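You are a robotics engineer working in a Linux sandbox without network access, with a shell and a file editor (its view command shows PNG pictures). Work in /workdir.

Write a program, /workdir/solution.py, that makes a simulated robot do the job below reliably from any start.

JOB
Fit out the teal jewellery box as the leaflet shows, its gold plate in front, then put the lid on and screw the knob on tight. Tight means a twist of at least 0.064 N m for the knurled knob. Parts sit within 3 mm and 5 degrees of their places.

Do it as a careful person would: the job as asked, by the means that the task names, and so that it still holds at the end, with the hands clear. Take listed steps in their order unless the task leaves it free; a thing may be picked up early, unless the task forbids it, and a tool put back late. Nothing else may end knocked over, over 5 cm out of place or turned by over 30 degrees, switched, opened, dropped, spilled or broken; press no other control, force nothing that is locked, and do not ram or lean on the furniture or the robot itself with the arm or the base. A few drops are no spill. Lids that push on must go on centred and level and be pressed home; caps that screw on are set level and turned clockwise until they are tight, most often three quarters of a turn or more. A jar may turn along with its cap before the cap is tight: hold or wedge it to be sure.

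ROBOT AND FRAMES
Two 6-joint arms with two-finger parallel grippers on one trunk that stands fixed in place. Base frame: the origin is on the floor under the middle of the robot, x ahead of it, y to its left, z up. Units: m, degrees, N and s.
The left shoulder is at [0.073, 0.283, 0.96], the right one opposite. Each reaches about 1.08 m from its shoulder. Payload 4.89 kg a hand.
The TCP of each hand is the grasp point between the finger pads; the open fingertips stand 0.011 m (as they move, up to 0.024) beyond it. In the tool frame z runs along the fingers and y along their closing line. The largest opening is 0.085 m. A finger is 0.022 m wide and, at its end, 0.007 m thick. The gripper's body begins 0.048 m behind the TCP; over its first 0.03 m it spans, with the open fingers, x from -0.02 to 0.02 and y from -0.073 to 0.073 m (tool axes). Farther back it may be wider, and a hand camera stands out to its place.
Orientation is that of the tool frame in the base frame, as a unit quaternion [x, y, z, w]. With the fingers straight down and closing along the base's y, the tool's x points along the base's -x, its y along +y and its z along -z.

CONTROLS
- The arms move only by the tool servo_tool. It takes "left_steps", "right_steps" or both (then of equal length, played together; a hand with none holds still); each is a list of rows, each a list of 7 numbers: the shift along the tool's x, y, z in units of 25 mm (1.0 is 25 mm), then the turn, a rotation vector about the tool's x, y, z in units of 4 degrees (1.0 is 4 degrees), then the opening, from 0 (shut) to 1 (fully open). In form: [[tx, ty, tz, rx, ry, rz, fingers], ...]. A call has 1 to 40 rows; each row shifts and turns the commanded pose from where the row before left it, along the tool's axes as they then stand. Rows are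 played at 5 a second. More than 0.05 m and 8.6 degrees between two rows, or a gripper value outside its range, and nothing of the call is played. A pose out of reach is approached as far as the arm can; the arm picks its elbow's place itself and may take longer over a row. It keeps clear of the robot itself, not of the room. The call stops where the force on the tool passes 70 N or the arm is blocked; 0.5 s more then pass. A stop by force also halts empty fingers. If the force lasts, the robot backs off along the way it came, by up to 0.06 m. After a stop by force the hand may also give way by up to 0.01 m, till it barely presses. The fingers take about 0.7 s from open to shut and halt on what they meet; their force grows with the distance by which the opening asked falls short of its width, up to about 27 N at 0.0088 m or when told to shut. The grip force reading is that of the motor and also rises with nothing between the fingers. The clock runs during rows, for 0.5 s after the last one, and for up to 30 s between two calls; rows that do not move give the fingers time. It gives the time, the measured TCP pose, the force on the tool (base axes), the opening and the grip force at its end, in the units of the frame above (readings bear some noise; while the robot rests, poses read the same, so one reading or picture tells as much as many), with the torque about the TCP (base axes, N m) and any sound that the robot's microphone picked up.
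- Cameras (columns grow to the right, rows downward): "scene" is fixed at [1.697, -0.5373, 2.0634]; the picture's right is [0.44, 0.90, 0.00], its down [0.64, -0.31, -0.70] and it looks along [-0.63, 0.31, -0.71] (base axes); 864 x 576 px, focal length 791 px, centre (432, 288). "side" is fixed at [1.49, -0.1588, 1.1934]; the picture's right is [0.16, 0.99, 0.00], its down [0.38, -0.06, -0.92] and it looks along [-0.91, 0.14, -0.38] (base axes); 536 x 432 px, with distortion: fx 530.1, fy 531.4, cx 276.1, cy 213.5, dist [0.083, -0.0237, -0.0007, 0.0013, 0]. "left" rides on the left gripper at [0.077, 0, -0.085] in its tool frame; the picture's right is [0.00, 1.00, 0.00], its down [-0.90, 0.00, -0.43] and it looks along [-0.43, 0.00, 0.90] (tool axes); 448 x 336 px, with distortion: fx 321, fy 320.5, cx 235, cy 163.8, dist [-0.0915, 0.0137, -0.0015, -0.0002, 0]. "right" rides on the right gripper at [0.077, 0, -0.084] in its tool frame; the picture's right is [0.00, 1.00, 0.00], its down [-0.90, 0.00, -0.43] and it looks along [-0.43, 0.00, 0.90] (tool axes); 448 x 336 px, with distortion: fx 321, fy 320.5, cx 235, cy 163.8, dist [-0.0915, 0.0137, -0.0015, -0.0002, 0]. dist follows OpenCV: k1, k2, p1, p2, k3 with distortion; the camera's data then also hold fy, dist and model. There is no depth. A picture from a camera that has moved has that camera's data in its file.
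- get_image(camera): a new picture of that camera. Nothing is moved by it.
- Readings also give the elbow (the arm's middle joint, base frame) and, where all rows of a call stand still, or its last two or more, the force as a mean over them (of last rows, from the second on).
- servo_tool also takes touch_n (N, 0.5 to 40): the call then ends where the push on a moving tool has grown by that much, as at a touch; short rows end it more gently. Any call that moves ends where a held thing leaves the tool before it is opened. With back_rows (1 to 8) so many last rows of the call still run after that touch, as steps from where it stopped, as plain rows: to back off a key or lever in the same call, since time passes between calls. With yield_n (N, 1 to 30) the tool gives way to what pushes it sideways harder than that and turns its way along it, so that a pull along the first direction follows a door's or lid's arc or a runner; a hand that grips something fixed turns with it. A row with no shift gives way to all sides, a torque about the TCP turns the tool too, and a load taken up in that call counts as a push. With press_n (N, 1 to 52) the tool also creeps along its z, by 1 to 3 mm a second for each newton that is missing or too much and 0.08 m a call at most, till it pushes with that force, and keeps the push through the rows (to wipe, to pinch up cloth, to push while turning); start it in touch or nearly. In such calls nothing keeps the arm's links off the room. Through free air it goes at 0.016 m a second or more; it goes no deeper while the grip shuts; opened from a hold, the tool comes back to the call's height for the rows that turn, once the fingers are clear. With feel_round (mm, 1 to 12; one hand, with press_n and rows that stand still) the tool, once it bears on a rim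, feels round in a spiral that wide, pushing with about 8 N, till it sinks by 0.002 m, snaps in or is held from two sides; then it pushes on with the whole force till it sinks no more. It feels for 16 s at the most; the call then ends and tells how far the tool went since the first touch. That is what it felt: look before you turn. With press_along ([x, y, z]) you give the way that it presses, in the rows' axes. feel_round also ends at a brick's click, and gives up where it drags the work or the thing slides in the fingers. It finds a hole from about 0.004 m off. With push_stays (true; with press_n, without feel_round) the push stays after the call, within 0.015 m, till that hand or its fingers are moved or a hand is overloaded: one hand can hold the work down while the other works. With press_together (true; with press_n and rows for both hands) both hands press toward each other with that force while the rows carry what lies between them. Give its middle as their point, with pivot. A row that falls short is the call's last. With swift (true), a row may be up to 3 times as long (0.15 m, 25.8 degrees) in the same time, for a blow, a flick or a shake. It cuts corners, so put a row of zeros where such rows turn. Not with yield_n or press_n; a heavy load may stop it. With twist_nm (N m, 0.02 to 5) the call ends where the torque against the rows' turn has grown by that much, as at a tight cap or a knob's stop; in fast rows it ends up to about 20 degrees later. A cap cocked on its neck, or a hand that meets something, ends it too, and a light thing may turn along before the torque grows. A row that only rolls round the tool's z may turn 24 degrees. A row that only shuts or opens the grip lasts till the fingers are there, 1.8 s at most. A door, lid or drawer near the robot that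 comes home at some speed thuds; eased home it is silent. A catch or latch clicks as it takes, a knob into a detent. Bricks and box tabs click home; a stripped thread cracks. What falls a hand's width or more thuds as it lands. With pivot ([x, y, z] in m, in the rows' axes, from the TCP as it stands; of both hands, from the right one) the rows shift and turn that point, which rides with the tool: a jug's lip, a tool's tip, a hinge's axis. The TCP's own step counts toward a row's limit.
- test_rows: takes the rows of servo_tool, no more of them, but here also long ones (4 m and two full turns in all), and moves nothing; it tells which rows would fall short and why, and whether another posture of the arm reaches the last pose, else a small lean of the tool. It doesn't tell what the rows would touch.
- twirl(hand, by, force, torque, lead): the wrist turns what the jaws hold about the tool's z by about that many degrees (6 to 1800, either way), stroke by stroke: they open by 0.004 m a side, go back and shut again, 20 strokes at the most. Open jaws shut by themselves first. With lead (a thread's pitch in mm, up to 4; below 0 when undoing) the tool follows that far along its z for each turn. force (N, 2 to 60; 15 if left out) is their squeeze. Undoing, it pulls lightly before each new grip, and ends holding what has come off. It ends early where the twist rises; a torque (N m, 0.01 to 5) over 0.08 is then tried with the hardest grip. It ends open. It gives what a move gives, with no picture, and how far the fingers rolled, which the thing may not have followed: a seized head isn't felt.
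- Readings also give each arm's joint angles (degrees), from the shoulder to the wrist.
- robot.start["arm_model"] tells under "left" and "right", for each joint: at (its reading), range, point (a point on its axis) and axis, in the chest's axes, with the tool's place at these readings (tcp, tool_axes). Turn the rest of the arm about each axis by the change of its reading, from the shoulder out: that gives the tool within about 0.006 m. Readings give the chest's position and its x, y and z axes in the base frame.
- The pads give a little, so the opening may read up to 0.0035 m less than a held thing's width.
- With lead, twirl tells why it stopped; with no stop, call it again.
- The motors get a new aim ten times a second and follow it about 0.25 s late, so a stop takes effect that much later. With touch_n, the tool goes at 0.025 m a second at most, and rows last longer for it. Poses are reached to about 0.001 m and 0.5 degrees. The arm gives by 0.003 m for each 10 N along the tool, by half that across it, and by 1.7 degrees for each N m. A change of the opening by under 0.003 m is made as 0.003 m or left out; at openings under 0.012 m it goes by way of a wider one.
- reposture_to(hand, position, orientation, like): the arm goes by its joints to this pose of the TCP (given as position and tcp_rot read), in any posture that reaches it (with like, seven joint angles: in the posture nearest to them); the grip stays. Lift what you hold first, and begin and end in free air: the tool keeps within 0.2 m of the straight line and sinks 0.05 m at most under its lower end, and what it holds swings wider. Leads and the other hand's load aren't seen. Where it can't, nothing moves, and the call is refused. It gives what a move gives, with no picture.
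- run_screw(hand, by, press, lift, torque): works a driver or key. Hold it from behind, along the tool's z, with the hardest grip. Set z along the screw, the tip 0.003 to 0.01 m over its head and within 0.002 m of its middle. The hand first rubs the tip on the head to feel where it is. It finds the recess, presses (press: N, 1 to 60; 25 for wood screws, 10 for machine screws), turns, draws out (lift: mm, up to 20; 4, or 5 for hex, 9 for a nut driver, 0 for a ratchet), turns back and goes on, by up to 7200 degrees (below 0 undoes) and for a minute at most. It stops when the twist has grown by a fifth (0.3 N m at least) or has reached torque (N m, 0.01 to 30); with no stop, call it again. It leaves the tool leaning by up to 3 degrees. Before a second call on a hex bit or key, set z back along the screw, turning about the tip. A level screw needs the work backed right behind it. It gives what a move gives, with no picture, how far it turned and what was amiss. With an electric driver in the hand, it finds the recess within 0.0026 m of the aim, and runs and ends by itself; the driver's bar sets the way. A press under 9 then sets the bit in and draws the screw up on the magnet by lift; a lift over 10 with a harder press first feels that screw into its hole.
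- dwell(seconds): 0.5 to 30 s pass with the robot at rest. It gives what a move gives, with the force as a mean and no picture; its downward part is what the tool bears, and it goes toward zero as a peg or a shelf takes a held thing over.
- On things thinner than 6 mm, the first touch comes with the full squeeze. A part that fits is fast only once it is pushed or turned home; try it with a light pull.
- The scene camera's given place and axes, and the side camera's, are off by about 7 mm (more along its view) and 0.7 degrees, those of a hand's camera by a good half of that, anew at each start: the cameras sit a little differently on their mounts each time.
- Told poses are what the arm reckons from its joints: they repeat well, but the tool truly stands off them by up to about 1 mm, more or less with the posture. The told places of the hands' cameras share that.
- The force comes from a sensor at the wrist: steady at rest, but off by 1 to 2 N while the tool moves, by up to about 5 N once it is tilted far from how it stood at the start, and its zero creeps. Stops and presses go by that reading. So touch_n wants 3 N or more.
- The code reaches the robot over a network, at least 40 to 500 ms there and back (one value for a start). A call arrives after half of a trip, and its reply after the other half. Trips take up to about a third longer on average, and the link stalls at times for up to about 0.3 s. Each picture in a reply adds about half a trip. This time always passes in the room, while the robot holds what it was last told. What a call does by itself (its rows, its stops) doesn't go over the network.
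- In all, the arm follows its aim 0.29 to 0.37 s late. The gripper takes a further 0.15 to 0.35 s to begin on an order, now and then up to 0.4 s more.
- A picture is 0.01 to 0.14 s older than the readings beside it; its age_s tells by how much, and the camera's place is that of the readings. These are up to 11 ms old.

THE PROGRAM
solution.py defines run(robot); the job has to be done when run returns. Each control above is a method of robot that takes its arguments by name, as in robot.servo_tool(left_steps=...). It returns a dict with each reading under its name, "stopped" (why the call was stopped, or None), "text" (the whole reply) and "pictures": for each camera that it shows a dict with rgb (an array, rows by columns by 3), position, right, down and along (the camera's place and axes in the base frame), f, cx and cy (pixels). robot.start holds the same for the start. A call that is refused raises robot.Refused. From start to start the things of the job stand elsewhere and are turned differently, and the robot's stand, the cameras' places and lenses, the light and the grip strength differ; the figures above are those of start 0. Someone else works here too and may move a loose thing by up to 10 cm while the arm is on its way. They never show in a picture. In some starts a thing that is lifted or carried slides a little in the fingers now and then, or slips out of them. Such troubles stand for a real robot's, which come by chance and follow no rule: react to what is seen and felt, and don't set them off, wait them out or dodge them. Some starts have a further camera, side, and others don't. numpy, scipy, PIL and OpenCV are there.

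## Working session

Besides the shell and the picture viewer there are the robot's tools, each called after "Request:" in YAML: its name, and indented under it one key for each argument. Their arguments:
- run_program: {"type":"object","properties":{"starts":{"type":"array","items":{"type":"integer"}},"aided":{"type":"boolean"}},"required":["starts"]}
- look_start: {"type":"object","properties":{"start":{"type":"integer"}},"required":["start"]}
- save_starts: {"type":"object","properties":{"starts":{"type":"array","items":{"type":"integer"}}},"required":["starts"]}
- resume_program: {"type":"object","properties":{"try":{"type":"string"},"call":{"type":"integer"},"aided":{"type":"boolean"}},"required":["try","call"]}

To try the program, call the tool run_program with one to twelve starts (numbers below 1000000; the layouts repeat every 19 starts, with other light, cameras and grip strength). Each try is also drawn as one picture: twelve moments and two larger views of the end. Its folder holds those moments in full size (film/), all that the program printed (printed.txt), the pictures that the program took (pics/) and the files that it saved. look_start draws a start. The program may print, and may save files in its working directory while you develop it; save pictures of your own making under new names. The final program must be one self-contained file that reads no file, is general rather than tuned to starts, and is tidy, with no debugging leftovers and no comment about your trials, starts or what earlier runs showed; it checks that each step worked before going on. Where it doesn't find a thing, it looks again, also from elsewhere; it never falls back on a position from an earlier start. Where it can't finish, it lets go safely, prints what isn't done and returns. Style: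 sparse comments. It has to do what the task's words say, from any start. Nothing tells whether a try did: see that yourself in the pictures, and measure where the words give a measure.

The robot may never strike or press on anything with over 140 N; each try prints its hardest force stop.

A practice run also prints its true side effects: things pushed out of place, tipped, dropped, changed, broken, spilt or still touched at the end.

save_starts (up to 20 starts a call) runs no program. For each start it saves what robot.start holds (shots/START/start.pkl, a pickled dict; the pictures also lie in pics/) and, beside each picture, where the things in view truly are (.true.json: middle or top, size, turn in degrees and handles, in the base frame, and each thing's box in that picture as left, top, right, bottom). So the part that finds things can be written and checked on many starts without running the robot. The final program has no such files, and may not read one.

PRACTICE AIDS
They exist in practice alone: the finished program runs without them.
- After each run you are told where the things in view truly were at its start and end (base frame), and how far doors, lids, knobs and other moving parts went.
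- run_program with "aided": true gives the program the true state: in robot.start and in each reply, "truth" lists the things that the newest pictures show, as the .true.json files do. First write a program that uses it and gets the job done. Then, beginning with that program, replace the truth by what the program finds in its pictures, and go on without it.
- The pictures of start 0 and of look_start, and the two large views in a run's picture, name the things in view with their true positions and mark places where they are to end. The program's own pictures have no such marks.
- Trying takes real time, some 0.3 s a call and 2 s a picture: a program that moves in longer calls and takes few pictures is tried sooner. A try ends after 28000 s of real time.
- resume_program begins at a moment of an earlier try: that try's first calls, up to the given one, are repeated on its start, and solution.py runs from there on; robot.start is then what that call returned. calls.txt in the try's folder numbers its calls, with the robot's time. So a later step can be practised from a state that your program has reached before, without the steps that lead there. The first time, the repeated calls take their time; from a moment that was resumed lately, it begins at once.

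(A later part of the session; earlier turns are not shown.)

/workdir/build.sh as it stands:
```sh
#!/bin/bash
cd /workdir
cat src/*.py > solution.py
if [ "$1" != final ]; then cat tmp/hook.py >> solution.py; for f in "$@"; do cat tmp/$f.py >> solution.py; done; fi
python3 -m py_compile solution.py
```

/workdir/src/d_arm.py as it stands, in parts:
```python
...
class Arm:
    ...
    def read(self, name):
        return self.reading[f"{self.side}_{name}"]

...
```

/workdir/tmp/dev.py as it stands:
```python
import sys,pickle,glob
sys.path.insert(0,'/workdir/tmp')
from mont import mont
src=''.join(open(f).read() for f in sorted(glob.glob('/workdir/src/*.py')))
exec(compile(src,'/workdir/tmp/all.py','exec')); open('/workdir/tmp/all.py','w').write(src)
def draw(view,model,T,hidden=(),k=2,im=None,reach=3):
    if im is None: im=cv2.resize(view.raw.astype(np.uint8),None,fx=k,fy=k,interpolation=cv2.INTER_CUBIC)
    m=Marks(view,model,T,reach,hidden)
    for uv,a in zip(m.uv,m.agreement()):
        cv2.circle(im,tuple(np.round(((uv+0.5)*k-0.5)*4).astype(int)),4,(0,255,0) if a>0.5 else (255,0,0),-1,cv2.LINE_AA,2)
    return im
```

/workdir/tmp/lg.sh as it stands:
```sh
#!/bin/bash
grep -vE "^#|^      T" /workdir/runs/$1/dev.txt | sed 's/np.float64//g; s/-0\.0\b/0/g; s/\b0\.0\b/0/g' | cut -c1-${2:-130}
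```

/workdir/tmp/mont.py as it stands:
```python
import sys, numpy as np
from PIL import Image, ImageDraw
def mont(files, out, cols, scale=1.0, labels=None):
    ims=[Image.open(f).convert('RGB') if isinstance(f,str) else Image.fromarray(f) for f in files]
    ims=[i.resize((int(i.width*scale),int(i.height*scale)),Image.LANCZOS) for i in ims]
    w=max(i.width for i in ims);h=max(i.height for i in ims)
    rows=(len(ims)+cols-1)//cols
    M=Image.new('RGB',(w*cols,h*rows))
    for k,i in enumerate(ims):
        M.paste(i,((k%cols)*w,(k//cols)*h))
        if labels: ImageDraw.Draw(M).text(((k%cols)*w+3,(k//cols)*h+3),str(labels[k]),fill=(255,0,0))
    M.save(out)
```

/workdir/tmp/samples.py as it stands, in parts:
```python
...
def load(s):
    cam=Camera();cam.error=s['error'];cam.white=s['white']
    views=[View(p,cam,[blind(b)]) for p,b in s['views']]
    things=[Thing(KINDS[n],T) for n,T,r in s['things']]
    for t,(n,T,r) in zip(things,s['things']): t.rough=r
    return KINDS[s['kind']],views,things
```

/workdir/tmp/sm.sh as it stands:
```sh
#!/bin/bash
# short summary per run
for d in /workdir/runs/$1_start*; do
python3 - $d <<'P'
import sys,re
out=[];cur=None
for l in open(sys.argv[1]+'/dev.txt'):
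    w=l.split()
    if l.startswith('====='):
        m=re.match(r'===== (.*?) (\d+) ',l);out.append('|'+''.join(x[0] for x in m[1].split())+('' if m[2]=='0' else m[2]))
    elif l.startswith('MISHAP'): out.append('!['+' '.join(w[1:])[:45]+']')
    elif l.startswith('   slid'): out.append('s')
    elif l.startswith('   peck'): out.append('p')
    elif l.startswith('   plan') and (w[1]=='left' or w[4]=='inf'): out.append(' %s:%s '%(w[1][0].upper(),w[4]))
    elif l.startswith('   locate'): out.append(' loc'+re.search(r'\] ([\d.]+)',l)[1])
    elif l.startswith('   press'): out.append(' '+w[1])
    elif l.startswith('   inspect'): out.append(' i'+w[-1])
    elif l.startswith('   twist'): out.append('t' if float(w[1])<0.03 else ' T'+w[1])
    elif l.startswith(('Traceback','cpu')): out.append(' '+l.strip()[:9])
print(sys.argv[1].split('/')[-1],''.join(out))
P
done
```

```bash
cd /workdir; tmp/sm.sh 024; for s in 2 3 4; do grep -E "INJECT|   locate|MISHAP|   plan" runs/024_start$s/dev.txt | sed 's/np.float64//g' | cut -c1-150; echo; done
```

```text
024_start2 |ld 0.7![the long divider has slipped out]|ld1 loc0.84 R:inf  L:143 s 0.0 i0.8|sd![the short divider has slipped out]|sd1 loc0.97 R:inf  L:49 s -0.1 i0.59|sd![the short divider has slipped out]|sd1 loc0.84s -0.1 i0.59 cpu 35.22
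024_start3 |ld 0.6![the long divider has slipped out]|ld1 loc0.82 R:inf  L:73 s 0.0 i0.82|sd![the short divider has slipped out]|sd1 loc0.81s 0.0 i0.59|sd![the short divider has slipped out]|sd1 loc0.68s 0.1 i0.58 cpu 34.75
024_start4 |ld 0.5![the long divider has slipped out]|ld1 loc0.89s -0.2 i0.77|sd![the short divider has slipped out]|sd1 loc0.87s -0.0 i0.59|sd![the short divider has slipped out]|sd1 loc0.93s -0.3 i0.59 cpu 31.65
   plan right 224 4 20 (0, '(12.0 -0.0 35.7 | 180.0 0.0 -0.0)', 0, '(631.1 48.4 745.2 | 0.0 0.0 -1.6)')
INJECT long divider (500.3 112.0 809.3 | 0.0 -0.5 -1.1)
MISHAP the long divider has slipped out
   locate long divider [0.5   0.112 0.76 ] 0.84 (501.1 119.1 753.2 | -90.3 7.0 0.9)
   plan right 0 0 inf None
   plan left 2160 61 143 (0, '(-51.7 -19.1 13.0 | 90.0 0.0 -170.0)', 17, '(560.0 -100.0 840.2 | -50.0 0.0 180.0)')
   plan right 192 8 35 (8, '(45.0 -0.0 35.7 | 180.0 0.0 -0.0)', 50, '(631.3 48.4 745.2 | 0.0 0.0 -1.6)')
   plan right 336 16 22 (0, '(-17.0 0.0 35.7 | 180.0 0.0 -0.0)', 0, '(604.1 49.6 745.2 | 0.0 0.0 -91.7)')
INJECT short divider (528.9 57.1 810.3 | 0.2 0.4 -60.5)
MISHAP the short divider has slipped out
   locate short divider [0.529 0.057 0.76 ] 0.97 (518.1 49.2 743.5 | 90.4 -0.1 -70.4)
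   plan right 0 0 inf None
   plan left 2160 6 49 (0, '(-35.7 19.1 13.0 | -90.0 0.0 170.0)', 10, '(560.0 -100.0 840.2 | 50.0 0.0 0.0)')
   plan right 336 16 55 (0, '(17.0 0.0 35.7 | 180.0 0.0 180.0)', 50, '(604.4 49.2 745.2 | 0.0 0.0 -91.7)')
   plan right 336 16 22 (0, '(17.0 0.0 35.7 | 180.0 0.0 180.0)', 0, '(659.8 47.5 745.2 | 0.0 0.0 88.5)')
INJECT short divider (523.4 105.2 810.8 | 0.1 -0.4 44.9)
MISHAP the short divider has slipped out
   locate short divider [0.523 0.105 0.76 ] 0.84 (523.9 104.5 741.1 | -0.2 0.1 44.8)
   plan right 336 2 13 (8, '(-20.0 0.0 35.7 | 180.0 0.0 180.0)', 0, '(659.9 47.2 745.2 | 0.0 0.0 88.4)')

   plan right 224 4 13 (0, '(12.0 -0.0 35.7 | 180.0 0.0 -0.0)', 0, '(613.4 105.4 745.1 | 0.0 0.0 -172.9)')
INJECT long divider (553.7 170.3 808.4 | 0.1 0.2 -116.7)
MISHAP the long divider has slipped out
   locate long divider [0.554 0.17  0.76 ] 0.82 (548.3 173.5 770.0 | -101.9 15.0 60.3)
   plan right 0 0 inf None
   plan left 2160 24 73 (0, '(-52.7 -19.9 13.0 | 90.0 0.0 160.0)', 12, '(540.0 -80.0 840.1 | -50.0 0.0 -160.0)')
   plan right 160 4 29 (0, '(12.0 -0.0 35.7 | 180.0 0.0 -0.0)', 50, '(613.6 105.5 745.1 | 0.0 0.0 7.2)')
   plan right 336 14 21 (0, '(-17.0 0.0 35.7 | 180.0 0.0 -0.0)', 0, '(586.1 102.5 745.1 | 0.0 0.0 -82.8)')
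INJECT short divider (486.0 116.5 809.6 | 0.0 0.0 -58.7)
MISHAP the short divider has slipped out
   locate short divider [0.486 0.117 0.76 ] 0.81 (486.0 118.8 741.0 | -0.1 -0.0 122.9)
   plan right 336 2 8 (0, '(17.0 0.0 35.7 | 180.0 0.0 180.0)', 0, '(586.2 102.5 745.1 | 0.0 0.0 97.1)')
   plan right 336 14 21 (0, '(-17.0 0.0 35.7 | 180.0 0.0 -0.0)', 0, '(641.3 109.0 745.1 | 0.0 0.0 -82.7)')
INJECT short divider (497.1 149.5 810.0 | -0.1 -0.3 -52.9)
MISHAP the short divider has slipped out
   locate short divider [0.497 0.149 0.76 ] 0.68 (493.7 147.9 753.8 | 12.6 -12.8 -58.1)
   plan right 336 14 21 (0, '(-17.0 0.0 35.7 | 180.0 0.0 -0.0)', 18, '(641.3 108.8 745.1 | 0.0 0.0 -82.7)')

   plan right 224 2 11 (0, '(-12.0 0.0 35.7 | 180.0 0.0 180.0)', 0, '(647.6 16.5 744.5 | 0.0 0.0 88.9)')
INJECT long divider (548.2 84.4 810.2 | -0.2 -0.1 59.1)
MISHAP the long divider has slipped out
   locate long divider [0.548 0.084 0.76 ] 0.89 (548.4 84.4 766.2 | 179.9 -0.0 -121.1)
   plan right 224 3 -3 (0, '(12.0 -0.0 35.7 | 180.0 0.0 -0.0)', 0, '(647.5 16.5 744.5 | 0.0 0.0 -91.1)')
   plan right 336 12 23 (0, '(17.0 0.0 35.7 | 180.0 0.0 180.0)', 0, '(647.6 44.0 744.5 | 0.0 0.0 -1.2)')
INJECT short divider (571.5 46.0 810.3 | 0.3 -0.3 7.9)
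MISHAP the short divider has slipped out
   locate short divider [0.571 0.046 0.76 ] 0.87 (573.6 47.0 764.7 | 3.9 27.0 -171.1)
   plan right 288 30 25 (0, '(-17.0 0.0 35.7 | 180.0 0.0 -0.0)', 27, '(648.1 43.7 744.5 | 0.0 0.0 178.8)')
   plan right 336 12 23 (0, '(17.0 0.0 35.7 | 180.0 0.0 180.0)', 0, '(645.5 -11.0 744.5 | 0.0 0.0 -1.0)')
INJECT short divider (591.2 11.0 808.5 | -0.1 0.0 5.0)
MISHAP the short divider has slipped out
   locate short divider [0.591 0.011 0.76 ] 0.93 (592.2 10.9 772.5 | -0.2 1.0 4.9)
   plan right 336 12 11 (0, '(17.0 0.0 35.7 | 180.0 0.0 180.0)', 1, '(645.8 -11.5 744.5 | 0.0 0.0 -1.0)')
```

View /workdir/runs/024_start2/film.png

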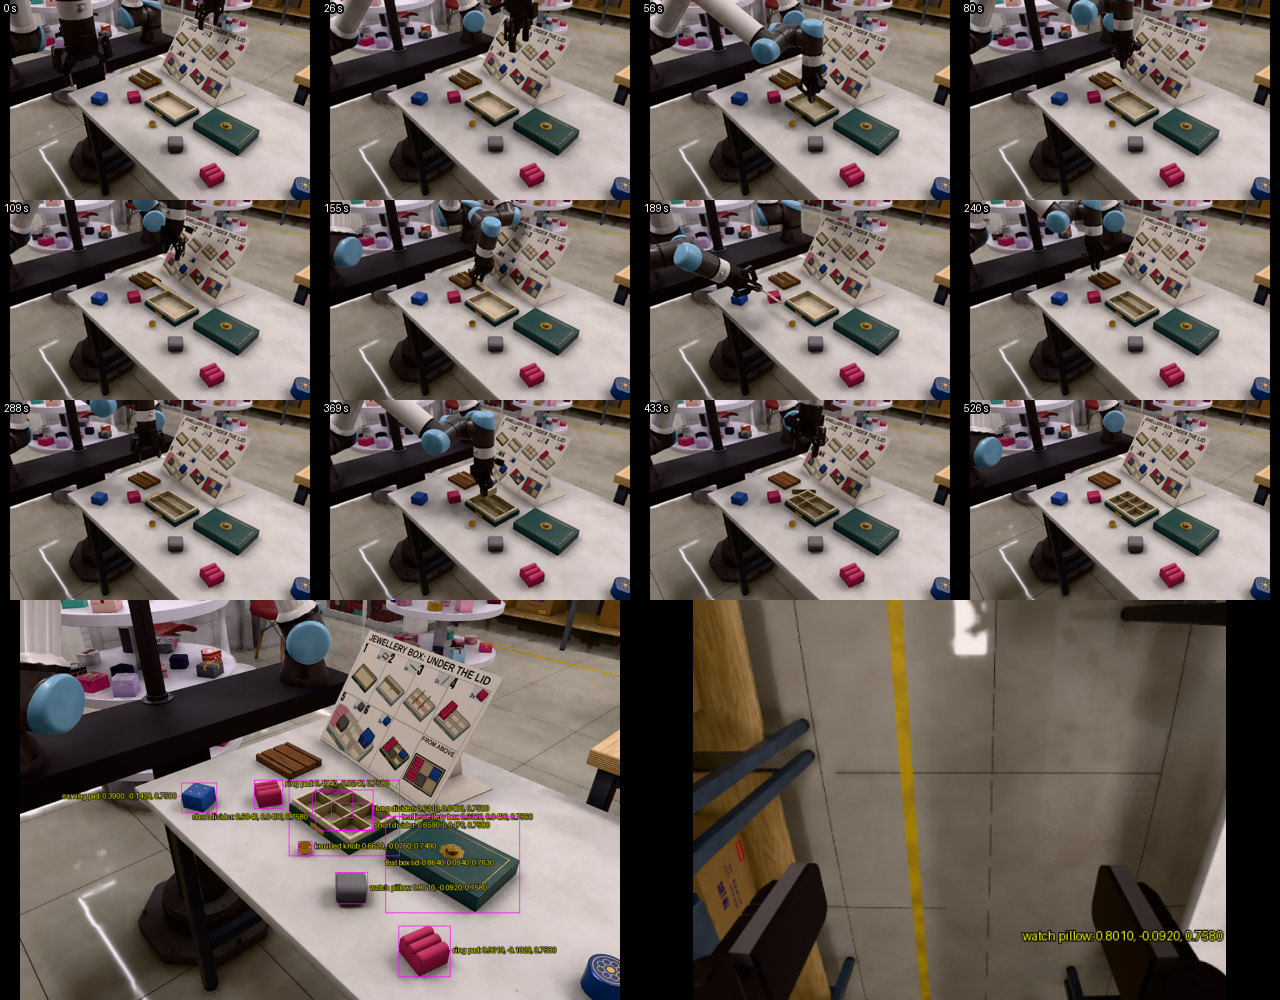

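```bash
cd /workdir && cat > tmp/s_all.py <<'E'
SALT=1;STOP=9
def SCRIPT(rng):
    U=rng.uniform
    return [(i,U(0.05,1.0),rng.choice([0,0,25,-25]) if i!=7 else 0) for i in range(9) if rng.random()<0.7]
E
./build.sh x_drop s_all
```

```text
(no output)
```

Request:
run_program:
  starts: [5,7,8,11]
  aided: true

```text
start 5: the program ran to its end; ended at 859 s after 301 calls; force stops 0; side effects: none; picture: runs/025_start5/film.png
truly, at the start (base frame, m): teal jewellery box middle [0.602, 0.058, 0.756], turned 78.0 degrees; long divider middle [0.409, 0.236, 0.761], turned 9.0 degrees; short divider middle [0.42, 0.163, 0.761], turned 9.0 degrees; short divider middle [0.414, 0.199, 0.761], turned 9.0 degrees; ring pad middle [0.664, -0.118, 0.758], turned -105.0 degrees; ring pad middle [0.931, -0.104, 0.758], turned -107.0 degrees; watch pillow middle [0.628, 0.214, 0.758], turned 167.0 degrees; earring pad middle [0.427, 0.057, 0.758], turned 121.0 degrees; teal box lid middle [0.867, 0.082, 0.763], turned -165.0 degrees; knurled knob middle [0.757, -0.085, 0.749], turned 55.0 degrees; leaflet middle [0.707, 0.39, 0.873], turned 3.0 degrees; divider rack middle [0.414, 0.199, 0.749], turned 9.0 degrees
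truly, at the end (base frame, m): teal jewellery box middle [0.602, 0.057, 0.756], turned 78.0 degrees; long divider middle [0.602, 0.058, 0.758], turned 78.0 degrees; short divider middle [0.43, 0.131, 0.742], turned 8.0 degrees; short divider middle [0.414, 0.199, 0.761], turned 9.0 degrees; ring pad middle [0.664, -0.118, 0.758], turned -105.0 degrees; ring pad middle [0.931, -0.104, 0.758], turned -107.0 degrees; watch pillow middle [0.628, 0.214, 0.758], turned 167.0 degrees; earring pad middle [0.427, 0.057, 0.758], turned 121.0 degrees; teal box lid middle [0.867, 0.082, 0.763], turned -165.0 degrees; knurled knob middle [0.757, -0.085, 0.749], turned 55.0 degrees
Stopped: there is no way to take the short divider. Not fitted: short divider, short divider, ring pad, ring pad, watch pillow, earring pad, lid, knob

start 7: the program ran to its end; ended at 1093 s after 425 calls; force stops 0; side effects: none; picture: runs/025_start7/film.png
truly, at the start (base frame, m): teal jewellery box middle [0.666, 0.125, 0.756], turned 110.0 degrees; long divider middle [0.442, 0.197, 0.761], turned 9.0 degrees; short divider middle [0.453, 0.124, 0.761], turned 9.0 degrees; short divider middle [0.447, 0.161, 0.761], turned 9.0 degrees; ring pad middle [0.417, -0.09, 0.758], turned 159.0 degrees; ring pad middle [0.925, -0.059, 0.758], turned 161.0 degrees; watch pillow middle [0.757, -0.038, 0.758], turned 16.0 degrees; earring pad middle [0.535, -0.089, 0.758], turned 103.0 degrees; teal box lid middle [0.939, 0.085, 0.763], turned -20.0 degrees; knurled knob middle [0.788, -0.101, 0.749], turned -145.0 degrees; leaflet middle [0.736, 0.393, 0.873], turned -2.0 degrees; divider rack middle [0.447, 0.161, 0.749], turned 9.0 degrees
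truly, at the end (base frame, m): teal jewellery box middle [0.726, 0.176, 0.756], turned 111.0 degrees; long divider middle [0.6, 0.04, 0.753], turned -180.0 degrees; short divider middle [0.453, 0.124, 0.761], turned 9.0 degrees; short divider middle [0.447, 0.161, 0.761], turned 9.0 degrees; ring pad middle [0.417, -0.09, 0.758], turned 159.0 degrees; ring pad middle [0.925, -0.059, 0.758], turned 161.0 degrees; watch pillow middle [0.757, -0.038, 0.758], turned 16.0 degrees; earring pad middle [0.535, -0.089, 0.758], turned 103.0 degrees; teal box lid middle [0.939, 0.085, 0.763], turned -20.0 degrees; knurled knob middle [0.788, -0.101, 0.749], turned -145.0 degrees
Stopped: the right arm was stopped on its way. Not fitted: long divider, short divider, short divider, ring pad, ring pad, watch pillow, earring pad, lid, knob

start 8: the program ran to its end; ended at 7814 s after 2140 calls; force stops 0; side effects: none; picture: runs/025_start8/film.png
truly, at the start (base frame, m): teal jewellery box middle [0.668, 0.023, 0.756], turned 3.0 degrees; long divider middle [0.47, -0.037, 0.761], turned -18.0 degrees; short divider middle [0.448, -0.108, 0.761], turned -18.0 degrees; short divider middle [0.459, -0.073, 0.761], turned -18.0 degrees; ring pad middle [0.354, 0.049, 0.758], turned 116.0 degrees; ring pad middle [0.689, -0.115, 0.758], turned 60.0 degrees; watch pillow middle [0.905, -0.126, 0.758], turned -126.0 degrees; earring pad middle [0.515, -0.201, 0.758], turned 162.0 degrees; teal box lid middle [0.915, 0.061, 0.763], turned -180.0 degrees; knurled knob middle [0.831, -0.05, 0.749], turned -39.0 degrees; leaflet middle [0.623, 0.243, 0.873], turned 1.0 degrees; divider rack middle [0.459, -0.073, 0.749], turned -18.0 degrees
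truly, at the end (base frame, m): teal jewellery box middle [0.667, 0.022, 0.756], turned 3.0 degrees; long divider middle [0.668, 0.022, 0.758], turned -177.0 degrees; short divider middle [0.64, 0.021, 0.758], turned -87.0 degrees; short divider middle [0.467, -0.086, 0.748], turned -17.0 degrees; ring pad middle [0.354, 0.049, 0.758], turned 116.0 degrees; ring pad middle [0.689, -0.115, 0.758], turned 60.0 degrees; watch pillow middle [0.905, -0.126, 0.758], turned -126.0 degrees; earring pad middle [0.515, -0.201, 0.758], turned 162.0 degrees; teal box lid middle [0.915, 0.061, 0.763], turned -180.0 degrees; knurled knob middle [0.831, -0.05, 0.749], turned -39.0 degrees
truly, parts that move: red gift tray left inner wall turns from 90 (shut) to 0 (open) degrees: 0 at the start, 0 to 0 on the way, 0 at the end; red gift tray left wall top turns from 90 (shut) to 0 (open) degrees: 0 at the start, 0 to 0 on the way, 0 at the end; red gift tray left back ear turns from 90 (shut) to 0 (open) degrees: 0 at the start, 0 to 0 on the way, 0 at the end; red gift tray left outer wall turns from 90 (shut) to 0 (open) degrees: 0 at the start, 0 to 0 on the way, 0 at the end; red gift tray left front ear turns from 90 (shut) to 0 (open) degrees: 0 at the start, 0 to 0 on the way, 0 at the end
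Stopped: the short divider is lost. Not fitted: short divider, ring pad, ring pad, watch pillow, earring pad, lid, knob

start 11: the program ran to its end; ended at 6032 s after 1924 calls; force stops 0; side effects: jb knob on the floor; picture: runs/025_start11/film.png
truly, at the start (base frame, m): teal jewellery box middle [0.62, 0.015, 0.756], turned 4.0 degrees; long divider middle [0.366, 0.144, 0.761], turned 10.0 degrees; short divider middle [0.38, 0.072, 0.761], turned 10.0 degrees; short divider middle [0.373, 0.108, 0.761], turned 10.0 degrees; ring pad middle [0.378, -0.058, 0.758], turned -166.0 degrees; ring pad middle [0.868, 0.103, 0.758], turned -45.0 degrees; watch pillow middle [1.015, -0.08, 0.758], turned 94.0 degrees; earring pad middle [0.473, -0.07, 0.758], turned -27.0 degrees; teal box lid middle [0.805, -0.047, 0.763], turned -88.0 degrees; knurled knob middle [0.7, -0.128, 0.749], turned 141.0 degrees; leaflet middle [0.722, 0.348, 0.873], turned -5.0 degrees; divider rack middle [0.373, 0.108, 0.749], turned 10.0 degrees
truly, at the end (base frame, m): teal jewellery box middle [0.62, 0.014, 0.756], turned 4.0 degrees; long divider middle [0.62, 0.014, 0.758], turned 4.0 degrees; short divider middle [0.592, 0.012, 0.758], turned 93.0 degrees; short divider middle [0.648, 0.016, 0.758], turned 94.0 degrees; ring pad middle [0.562, 0.039, 0.763], turned -176.0 degrees; ring pad middle [0.566, -0.018, 0.763], turned 3.0 degrees; watch pillow middle [0.622, -0.013, 0.763], turned 5.0 degrees; earring pad middle [0.674, 0.046, 0.763], turned 3.0 degrees; teal box lid middle [0.62, 0.014, 0.781], turned -176.0 degrees; knurled knob middle [-0.803, 1.595, 0.013], turned 110.0 degrees
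truly, parts that move: red gift tray left inner wall turns from 90 (shut) to 0 (open) degrees: 0 at the start, 0 to 0 on the way, 0 at the end; red gift tray left wall top turns from 90 (shut) to 0 (open) degrees: 0 at the start, 0 to 0 on the way, 0 at the end; red gift tray left back ear turns from 90 (shut) to 0 (open) degrees: 0 at the start, 0 to 0 on the way, 0 at the end; red gift tray left front ear turns from 90 (shut) to 0 (open) degrees: 0 at the start, 0 to 0 on the way, 0 at the end; red gift tray left outer wall turns from 90 (shut) to 0 (open) degrees: 0 at the start, 0 to 0 on the way, 0 at the end
Stopped: the right arm was stopped on its way. Not fitted: knob
```

```bash
cd /workdir; tmp/sm.sh 025 | cut -c1-900; grep -h SCRIPT runs/025*/dev.txt | sed 's/np.float64//g;s/np.int64//g'
```

```text
025_start11 |ld 0.6s 0.1 i0.94|sds -0.1 i0.59|sds -0.0 i0.6|rp![the ring pad has slipped out]|rp1 loc0.93p -0.0 i0.95|rpp -0.0 i0.96|wp R:inf ![the watch pillow has slipped out]|wp1 loc0.91p -0.5 i0.44|ep![the earring pad has slipped out]|ep1 loc0.93p -0.0 i0.92|lp -0.5 i0.93|k![the knob has slipped out]|k1 loc0.06 loc0.23 loc0.45 loc0.12 loc0.45 loc0.06 loc0.4 loc0.1 loc0.0 loc0.18 loc0.05 loc0.11 loc0.03 loc0.0![the right arm was stopped on its way]|k2 loc0.0 loc0.28 loc0.17 loc0.49 loc0.08 loc0.43 loc0.01 loc0.0 loc0.16 loc0.24 loc0.11 loc0.07 loc0.01![the right arm was stopped on its way]|k3 loc0.05 loc0.06 loc0.01 loc0.48 loc0.1 loc0.39 loc0.0 loc0.0 loc0.23 loc0.1 loc0.1 loc0.08 loc0.0![the right arm was stopped on its way]|k4 loc0.0 loc0.23 loc0.12 loc0.49 loc0.11 loc0.38 loc0.02 loc0.0 loc0.18 loc0.14 loc0.12 loc0.04 loc0.0![the right arm was stopped on its way]|k5 loc0.0 loc0.2 
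025_start5 |ld 0.4![the long divider has slipped out]|ld1 loc0.92s -0.0 i0.82|sd![the short divider has slipped out]|sd1 loc0.96 R:inf  L:inf  R:inf  L:inf ![there is no way to take the short divider]|sd2 loc0.98 R:inf  L:inf  R:inf  L:inf ![there is no way to take the short divider]|sd3 loc0.95 R:inf  L:inf  R:inf  L:inf ![there is no way to take the short divider]|sd4 loc0.97 R:inf  L:inf  R:inf  L:inf ![there is no way to take the short divider]|sd5 loc0.97 R:inf  L:inf  R:inf  L:inf ![there is no way to take the short divider]|sd6 loc0.97 R:inf  L:inf  R:inf  L:inf ![there is no way to take the short divider]|sd7 loc0.95 R:inf  L:inf  R:inf  L:inf ![there is no way to take the short divider]|sd8 loc0.98 R:inf  L:inf  R:inf  L:inf ![there is no way to take the short divider]|sd9 loc0.98 R:inf  L:inf  R:inf  L:inf ![there is no way to take the short divider]|sd10 loc0.99 R:inf  L:inf  
025_start7 |ld 12.5![the box's floor was not felt]|ld1 loc0.94 -0.2![the right arm was stopped on its way]|ld2 loc0.98![the right arm was stopped on its way]|ld3 loc0.97![the right arm was stopped on its way]|ld4 loc0.97![the right arm was stopped on its way]|ld5 loc0.96![the right arm was stopped on its way]|ld6 loc0.97![the right arm was stopped on its way]|ld7 loc0.94![the right arm was stopped on its way]|ld8 loc0.96![the right arm was stopped on its way]|ld9 loc0.97![the right arm was stopped on its way]|ld10 loc0.97![the right arm was stopped on its way]|ld11 loc0.97![the right arm was stopped on its way]|ld12 loc0.97![the right arm was stopped on its way]|ld13 loc0.97![the right arm was stopped on its way] cpu 93.33
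025_start8 |ld 1.0![the long divider has slipped out]|ld1 loc0.9s -0.1 i0.9|sd![the short divider has slipped out]|sd1 loc0.91s 0.1 i0.58|sd![the short divider has slipped out]|sd1 loc0.49 loc0.22 loc0.35 loc0.29 loc0.27 loc0.27 loc0.25 loc0.17 loc0.37 loc0.33 loc0.4 loc0.33 loc0.33 loc0.32 loc0.41 loc0.48 loc0.24 loc0.42 loc0.34 loc0.28 loc0.16 loc0.33 loc0.53 loc0.15![the short divider is not where it was]|sd2 loc0.3 loc0.23 loc0.3 loc0.35 loc0.41 loc0.54 loc0.4 loc0.49 loc0.17 loc0.19 loc0.28 loc0.25 loc0.37 loc0.43 loc0.16 loc0.27 loc0.29 loc0.32 loc0.53 loc0.28 loc0.37 loc0.3 R:inf  L:inf  R:inf  L:inf ![there is no way to take the short divider]|sd3 loc0.24 loc0.24 loc0.09 loc0.35 loc0.26 loc0.51 loc0.52 loc0.34 loc0.53 loc0.22 loc0.26 loc0.32 loc0.18 loc0.39 loc0.21 loc0.32 loc0.56 loc0.19 loc0.26 loc0.15 loc0.24 R:inf  L:inf  R:inf  L:inf ![there is no way to take the short divid
SCRIPT [(3, 0.81, (25)), (5, 0.93, (0)), (6, 0.67, (25)), (8, 0.81, (25))]
SCRIPT [(0, 0.51, (0)), (1, 0.13, (0)), (2, 0.4, (25)), (3, 0.37, (0)), (4, 0.45, (0)), (5, 0.98, (-25)), (6, 0.62, (0)), (7, 0.91, 0), (8, 0.56, (25))]
SCRIPT [(1, 0.1, (0)), (2, 0.58, (-25)), (3, 0.62, (25)), (4, 0.7, (-25)), (5, 0.78, (-25)), (6, 0.57, (25)), (7, 0.97, 0), (8, 0.08, (25))]
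SCRIPT [(0, 0.1, (0)), (1, 0.37, (0)), (2, 0.11, (0)), (4, 0.41, (0)), (5, 0.09, (25))]
```

```bash
cd /workdir && grep -vE "pic right" runs/025_start7/dev.txt | awk '/INJECT/{f=1} f' | sed 's/np.float64//g' | cut -c1-200 | head -120 | grep -vE "^#.*n=(18|33|19|17) "
```

```text
(no output)
```

```bash
cd /workdir && grep -vE "pic right" runs/025_start7/dev.txt | awk '/===== long divider 0/{f=1} f' | sed 's/np.float64//g' | cut -c1-330 | head -60
```

```text
===== long divider 0 (442.5 196.9 748.4 | 0.0 0.0 8.8)
#25 t=56.4 r servo n=7  [0.6668, 0.1249, 0.8003] F [-0.5, 0.5, 0.9] M [-0.08, -0.08, 0.01] w 0.0 24.7 
      T teal jewellery box 1 [0.713, 0.165, 0.756] 109.0 tilt 0 in right [ 31. -52.  44.]
#26 t=59.0 r servo n=16 {'touch_n': 8.0} [0.6663, 0.1248, 0.7819] F [-0.7, -0.1, 1.6] M [0.0, -0.06, 0.02] w 0.0 23.9 stopped in row 10 (right hand): the force on the tool changed by as much as was asked; the commanded pose now lies on the row's line, as far along as the tool got
      T teal jewellery box 1 [0.726, 0.176, 0.756] 111.0 tilt 0 
   press 12.5
#27 t=60.2 r servo n=2  [0.6664, 0.1248, 0.785] F [-0.2, -0.1, 0.3] M [0.03, -0.03, 0.0] w 0.0 23.9 
#28 t=62.1 r servo n=6  [0.6663, 0.1249, 0.8145] F [-0.2, 0.3, -0.3] M [-0.03, -0.04, 0.0] w 0.0 24.2 
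MISHAP the box's floor was not felt
===== long divider 1 (442.5 196.9 748.4 | 0.0 0.0 8.8)
#29 t=64.1 r servo n=6  [0.6667, 0.1245, 0.8548] F [0.4, 0.4, 0.0] M [-0.06, 0.04, -0.01] w 0.0 24.1 
#30 t=70.7 r servo n=29  [0.6308, 0.1241, 1.0055] F [1.0, 0.7, 0.3] M [-0.09, 0.14, 0.02] w 0.0853 0.1 
#32 t=75.2 r servo n=18  [0.6681, 0.0887, 1.0063] F [0.0, 0.6, 0.6] M [-0.05, -0.01, 0.01] w 0.0853 0.0 
   follow box (28.1 -73.9 0.0 | 0.0 0.0 0.9) 0.96
#34 t=80.0 r servo n=18  [0.4117, 0.1603, 0.9984] F [0.6, 0.6, 0.4] M [-0.04, 0.06, 0.03] w 0.0853 0.2 
#36 t=84.5 r servo n=18  [0.449, 0.1243, 0.9989] F [0.0, 0.3, -0.1] M [-0.04, 0.01, 0.0] w 0.0853 0.0 
   follow divider rack (-0.2 0.4 0.0 | 0.0 0.0 0.1) 0.99
#38 t=92.2 r servo n=33  [0.4512, 0.2277, 0.9137] F [-0.1, -0.3, 0.9] M [0.08, -0.03, 0.02] w 0.0853 0.1 
#40 t=96.7 r servo n=18  [0.3866, 0.2061, 0.9131] F [-0.4, 0.5, 0.2] M [-0.07, -0.05, -0.01] w 0.0853 0.0 
#42 t=101.2 r servo n=18  [0.4335, 0.1425, 0.914] F [0.0, 0.2, 0.6] M [-0.05, 0.0, -0.01] w 0.0853 0.1 
#44 t=105.8 r servo n=18  [0.4981, 0.1878, 0.9133] F [-0.2, 0.0, -0.6] M [0.0, -0.03, 0.01] w 0.0853 0.0 
   locate long divider [0.442 0.197 0.76 ] 0.94 (442.2 197.1 748.9 | -0.1 0.1 -171.1)
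#46 t=114.9 r servo n=13  [0.7268, 0.1757, 0.7996] F [-0.8, -0.1, -0.8] M [0.01, -0.12, 0.0] w 0.0 21.6 
#47 t=118.4 r servo n=16 {'touch_n': 8.0} [0.7268, 0.176, 0.7692] F [-0.2, 0.7, 1.4] M [-0.11, 0.01, 0.01] w 0.0 19.7 stopped in row 15 (right hand): the force on the tool changed by as much as was asked; the commanded pose now lies on the row's line, as far along as the tool got
   press -0.2
#48 t=119.6 r servo n=2  [0.7272, 0.1766, 0.7721] F [0.3, 0.1, -0.2] M [-0.01, 0.04, 0.01] w 0.0 21.2 
#49 t=121.5 r servo n=6  [0.7266, 0.1761, 0.8015] F [-0.1, -0.1, -0.7] M [0.03, -0.02, -0.01] w 0.0 21.6 
   plan right 224 1 12 (0, '(-12.0 0.0 35.7 | 180.0 0.0 180.0)', 0, '(727.0 176.1 745.0 | 0.0 0.0 110.6)')
#50 t=125.2 r servo n=14  [0.454, 0.1996, 0.833] F [-0.5, 0.3, -0.4] M [-0.02, -0.06, 0.01] w 0.0159 0.1 
   refit long divider (-0.0 -0.1 -0.0 | 0.0 0.0 0.0) 0.99 1.0
#52 t=126.5 r servo n=2  [0.454, 0.1997, 0.8118] F [0.0, -0.4, -0.1] M [0.07, -0.01, 0.01] w 0.0159 0.1 
#53 t=129.8 r servo n=13 {'touch_n': 6.0} [0.4536, 0.1995, 0.784] F [-0.9, 0.2, 0.7] M [-0.02, -0.12, 0.0] w 0.0159 0.1 
#54 t=131.4 r servo n=2  [0.4536, 0.1995, 0.7839] F [-0.7, 0.1, 0.6] M [0.0, -0.11, 0.0] w 0.004 26.2 
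#55 t=133.0 r servo n=4  [0.4537, 0.1996, 0.8432] F [0.4, 0.5, -0.7] M [-0.07, 0.05, 0.01] w 0.004 26.0 
      T long divider 1 [0.442, 0.198, 0.82] 9.0 tilt 0 in right [-12.  -0.  23.]
#56 t=137.3 r servo n=18  [0.7308, 0.1648, 0.8216] F [-0.3, 0.2, 0.1] M [-0.03, -0.06, 0.02] w 0.004 25.8 
      T long divider 1 [0.726, 0.176, 0.799] -69.0 tilt 0 in right [-12.   1.  23.]
   refit box (0.6 0.3 0.0 | 0.0 0.0 -0.0) 0.97 1.0
#58 t=138.7 r servo n=3  [0.7619, 0.1767, 0.8217] F [0.3, 0.2, 0.0] M [-0.03, 0.03, 0.02] w 0.004 25.9 right hand out of reach, approached as far as the arm can: row 2 (row 2: joint 3 at its end (1 is at the shoulder); short by 0.024 m and 0.0 degrees)
      T long divider 1 [0.758, 0.188, 0.799] -69.0 tilt 0 in right [-12.  -0.  23.]
MISHAP the right arm was stopped on its way
===== long divider 2 (757.9 187.8 786.5 | -0.2 -0.3 110.6)
   plan right 55 1 22 (0.0, '(-11.7 0.0 35.3 | 180.0 0.0 180.0)', 0, '(600.0 40.0 740.0 | 0.0 0.0 0.0)')
#59 t=144.4 r servo n=24  [0.588, 0.0405, 0.7961] F [-0.6, 0.5, 0.8] M [-0.06, -0.08, 0.02] w 0.004 25.5 
      T long divider 1 [0.6, 0.04, 0.773] 180.0 tilt 0 in right [-12.  -0.  23.]
#60 t=147.4 r servo n=11 {'touch_n': 5.0} [0.5884, 0.0407, 0.7759] F [-0.7, -0.2, 6.4] M [-0.05, 0.38, 0.03] w 0.004 25.9 
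      T long divider 1 [0.6, 0.04, 0.753] 180.0 tilt 0 in right [-12.  -1.  23.]
#61 t=149.1 r servo n=2  [0.5883, 0.0406, 0.7759] F [-0.2, 0.4, 0.1] M [-0.05, -0.04, 0.01] w 0.0108 0.0 
#62 t=151.1 r servo n=6  [0.5882, 0.0406, 0.8134] F [-0.2, 0.6, -0.7] M [-0.08, -0.03, -0.02] w 0.0108 0.1 
#63 t=153.0 r servo n=6  [0.5881, 0.0404, 0.8532] F [0.2, 0.0, -0.3] M [0.01, 0.02, -0.01] w 0.0108 0.1 
#64 t=156.2 r servo n=12  [0.6752, 0.1611, 1.0021] F [-0.4, 0.0, -1.0] M [0.01, -0.06, 0.0] w 0.0853 0.2 
#66 t=160.7 r servo n=18  [0.711, 0.1265, 1.0027] F [-0.7, 0.4, -0.2] M [-0.05, -0.1, 0.02] w 0.0853 0.1 
   follow box (-0.7 -0.2 0.0 | 0.0 0.0 0.0) 0.97
#68 t=165.5 r servo n=18  [0.4116, 0.1595, 0.9989] F [0.8, 0.7, 0.3] M [-0.07, 0.09, 0.02] w 0.0853 0.1 
#70 t=170.1 r servo n=18  [0.4489, 0.1248, 0.9985] F [-0.6, 0.7, 0.0] M [-0.09, -0.08, 0.04] w 0.0853 0.2 
   follow divider rack (-0.1 -0.1 0.0 | 0.0 0.0 0.0) 0.99
#72 t=177.8 r servo n=33  [0.6089, 0.0961, 0.9132] F [-0.1, 0.5, -0.1] M [-0.07, -0.01, 0.02] w 0.0853 0.1 
#74 t=182.4 r servo n=18  [0.5448, 0.0493, 0.9129] F [-0.1, -0.2, -0.3] M [0.03, -0.02, 0.01] w 0.0853 0.0 
#76 t=186.9 r servo n=18  [0.5913, -0.0143, 0.9131] F [-0.7, -0.4, -0.7] M [0.06, -0.11, -0.01] w 0.0853 0.0 
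#78 t=191.4 r servo n=18  [0.6559, 0.0315, 0.9135] F [-0.9, 0.2, 0.2] M [-0.01, -0.14, 0.01] w 0.0853 0.1 
```

```bash
cd /workdir && grep -vE "pic right" runs/025_start8/dev.txt | awk '/INJECT/{n++} n>=3' | sed 's/np.float64//g' | cut -c1-200 | grep -E "INJECT|  T |locate|MISHAP|follow" | head -12; grep -vE "pic right" runs/025_start5/dev.txt | awk '/INJECT/{n++} n>=2' | sed 's/np.float64//g' | cut -c1-200 | grep -E "INJECT|  T |locate|MISHAP|follow|plan" | head -12; grep -B3 "MISHAP the right arm" runs/025_start11/dev.txt | cut -c1-330 | head -8; grep -A12 "INJECT knob" runs/025_start11/dev.txt | cut -c1-200
cat > tmp/pics.py <<'E'
exec(open('/workdir/tmp/dev.py').read())
start,log=pickle.load(open(f'/workdir/runs/{sys.argv[1]}/log.pkl','rb'))
ims=[]
for n in sys.argv[2:]:
    o=log[int(n)-1][2];ims.append(np.asarray(next(iter(o['pictures'].values()))['rgb']))
mont(ims,'/workdir/tmp/a.png',2,2)
E
grep -n -B8 "locate short" runs/025_start8/dev.txt | grep -E "pic|locate" | sed -n 6,10p
```

```text
INJECT short divider (471.8 -73.2 808.9 | -0.1 -0.0 -19.3)
      T short divider 2 [0.467, -0.086, 0.748] -17.0 tilt 95 
MISHAP the short divider has slipped out
   follow box (-0.1 -0.5 0.0 | 0.0 0.0 -0.0) 0.96
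   follow divider rack (-0.1 0.1 0.0 | 0.0 0.0 -0.0) 0.96
   locate short divider [ 0.472 -0.073  0.759] 0.49 (576.2 24.8 769.7 | 139.0 0.1 93.0)
   locate short divider [0.585 0.025 0.759] 0.22 (654.4 -42.8 757.7 | 140.8 0.0 3.0)
   locate short divider [0.48  0.    0.759] 0.35 (475.1 160.6 769.0 | -153.3 12.8 -7.0)
   locate short divider [0.473 0.167 0.759] 0.29 (657.1 87.4 745.6 | -6.6 -1.7 4.0)
   locate short divider [ 0.48  -0.18   0.759] 0.27 (444.7 -106.9 757.2 | 146.2 0.0 -17.5)
   locate short divider [0.3   0.    0.759] 0.27 (458.7 -33.9 759.8 | 133.6 -0.3 162.5)
   locate short divider [0.66  0.    0.759] 0.25 (643.7 154.0 738.8 | 28.2 -0.4 0.8)
INJECT short divider (422.0 150.0 807.0 | 0.3 0.2 20.7)
MISHAP the short divider has slipped out
   follow box (-0.3 -0.3 0.0 | 0.0 0.0 0.0) 0.98
   follow divider rack (-0.2 -0.3 0.0 | 0.0 0.0 -0.1) 0.84
   locate short divider [0.422 0.15  0.76 ] 0.96 (427.7 144.4 742.7 | 89.6 -0.0 8.4)
   plan right 0 0 inf None
   plan left 2160 0 inf None
   plan right 0 0 inf None
   plan left 0 0 inf None
MISHAP there is no way to take the short divider
   follow box (0.0 -0.1 0.0 | 0.0 0.0 0.0) 0.98
   follow divider rack (0.0 0.0 0.0 | 0.0 0.0 -0.0) 0.85
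#408 t=1060.5 r servo n=6  [0.3103, 0.186, 0.9131] F [-1.0, 0.1, -0.3] M [0.0, -0.16, 0.02] w 0.0848 0.1 
#409 pic right
#410 t=1063.4 r servo n=18  [0.2795, 0.1711, 0.913] F [-0.8, 0.5, -0.3] M [-0.03, -0.14, -0.01] w 0.0848 0.1 right hand out of reach, approached as far as the arm can: row 9 (row 9: the arm would meet the other arm; short by 0.005 m and 5.0 degrees)
MISHAP the right arm was stopped on its way
--
#532 t=1484.0 r servo n=6  [0.3104, 0.1858, 0.9134] F [-0.4, -0.5, -0.6] M [0.08, -0.04, 0.0] w 0.0848 0.0 
#533 pic right
#534 t=1486.9 r servo n=18  [0.2792, 0.1723, 0.9126] F [-0.1, 0.1, -0.5] M [0.0, -0.02, -0.01] w 0.0848 0.0 right hand out of reach, approached as far as the arm can: row 9 (row 9: the arm would meet the other arm; short by 0.005 m and 5.0 degrees)
INJECT knob (638.7 -1.2 844.3 | -25.1 0.1 53.4)
#277 t=607.1 r servo n=2  [0.6299, 0.0053, 0.868] F [0.1, -0.4, -1.1] M [0.06, -0.06, 0.02] w 0.0 22.4 heard: thud, thud, thud
      T knurled knob 1 [-0.172, -0.532, 0.018] 89.0 tilt 85 
MISHAP the knob has slipped out
===== knob 1 (638.7 -1.3 844.3 | -25.1 0.1 53.4)
#278 t=613.5 r servo n=28  [0.5824, 0.0143, 1.0239] F [0.6, -0.3, 0.2] M [0.05, 0.07, 0.01] w 0.0848 0.1 
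      T knurled knob 1 [-0.722, 1.365, 0.013] -71.0 tilt 90 
#279 pic right
      T knurled knob 1 [-0.731, 1.39, 0.013] 109.0 tilt 90 
#280 t=618.2 r servo n=18  [0.6193, -0.0218, 1.0245] F [0.0, 0.2, 0.1] M [-0.01, 0.0, 0.0] w 0.0848 0.1 
      T knurled knob 1 [-0.803, 1.595, 0.013] 110.0 tilt 90 
#281 pic right
   follow lid (-0.3 -0.3 0.0 | 0.0 0.0 0.1) 0.9
250-#154 pic right
252-#156 pic right
254-#158 pic right
256-#160 pic right
257:   locate short divider [ 0.472 -0.073  0.759] 0.49 (576.2 24.8 769.7 | 139.0 0.1 93.0)
```

```bash
cd /workdir && n=$(grep -B8 "locate short" runs/025_start5/dev.txt | grep pic | head -2 | sed 's/#//;s/ pic.*//' | tr '\n' ' '); python3 tmp/pics.py 025_start5 $n; cp tmp/a.png tmp/b.png; python3 tmp/pics.py 025_start8 154 158; python3 -c "
from PIL import Image
a=Image.open('/workdir/tmp/a.png');b=Image.open('/workdir/tmp/b.png');print(a.size)
c=Image.new('RGB',(a.width,a.height+b.height));c.paste(a,(0,0));c.paste(b,(0,a.height));c.resize((1344,int(c.height*1344/c.width))).save('/workdir/tmp/a.png')"
```

```text
(1792, 672)
```

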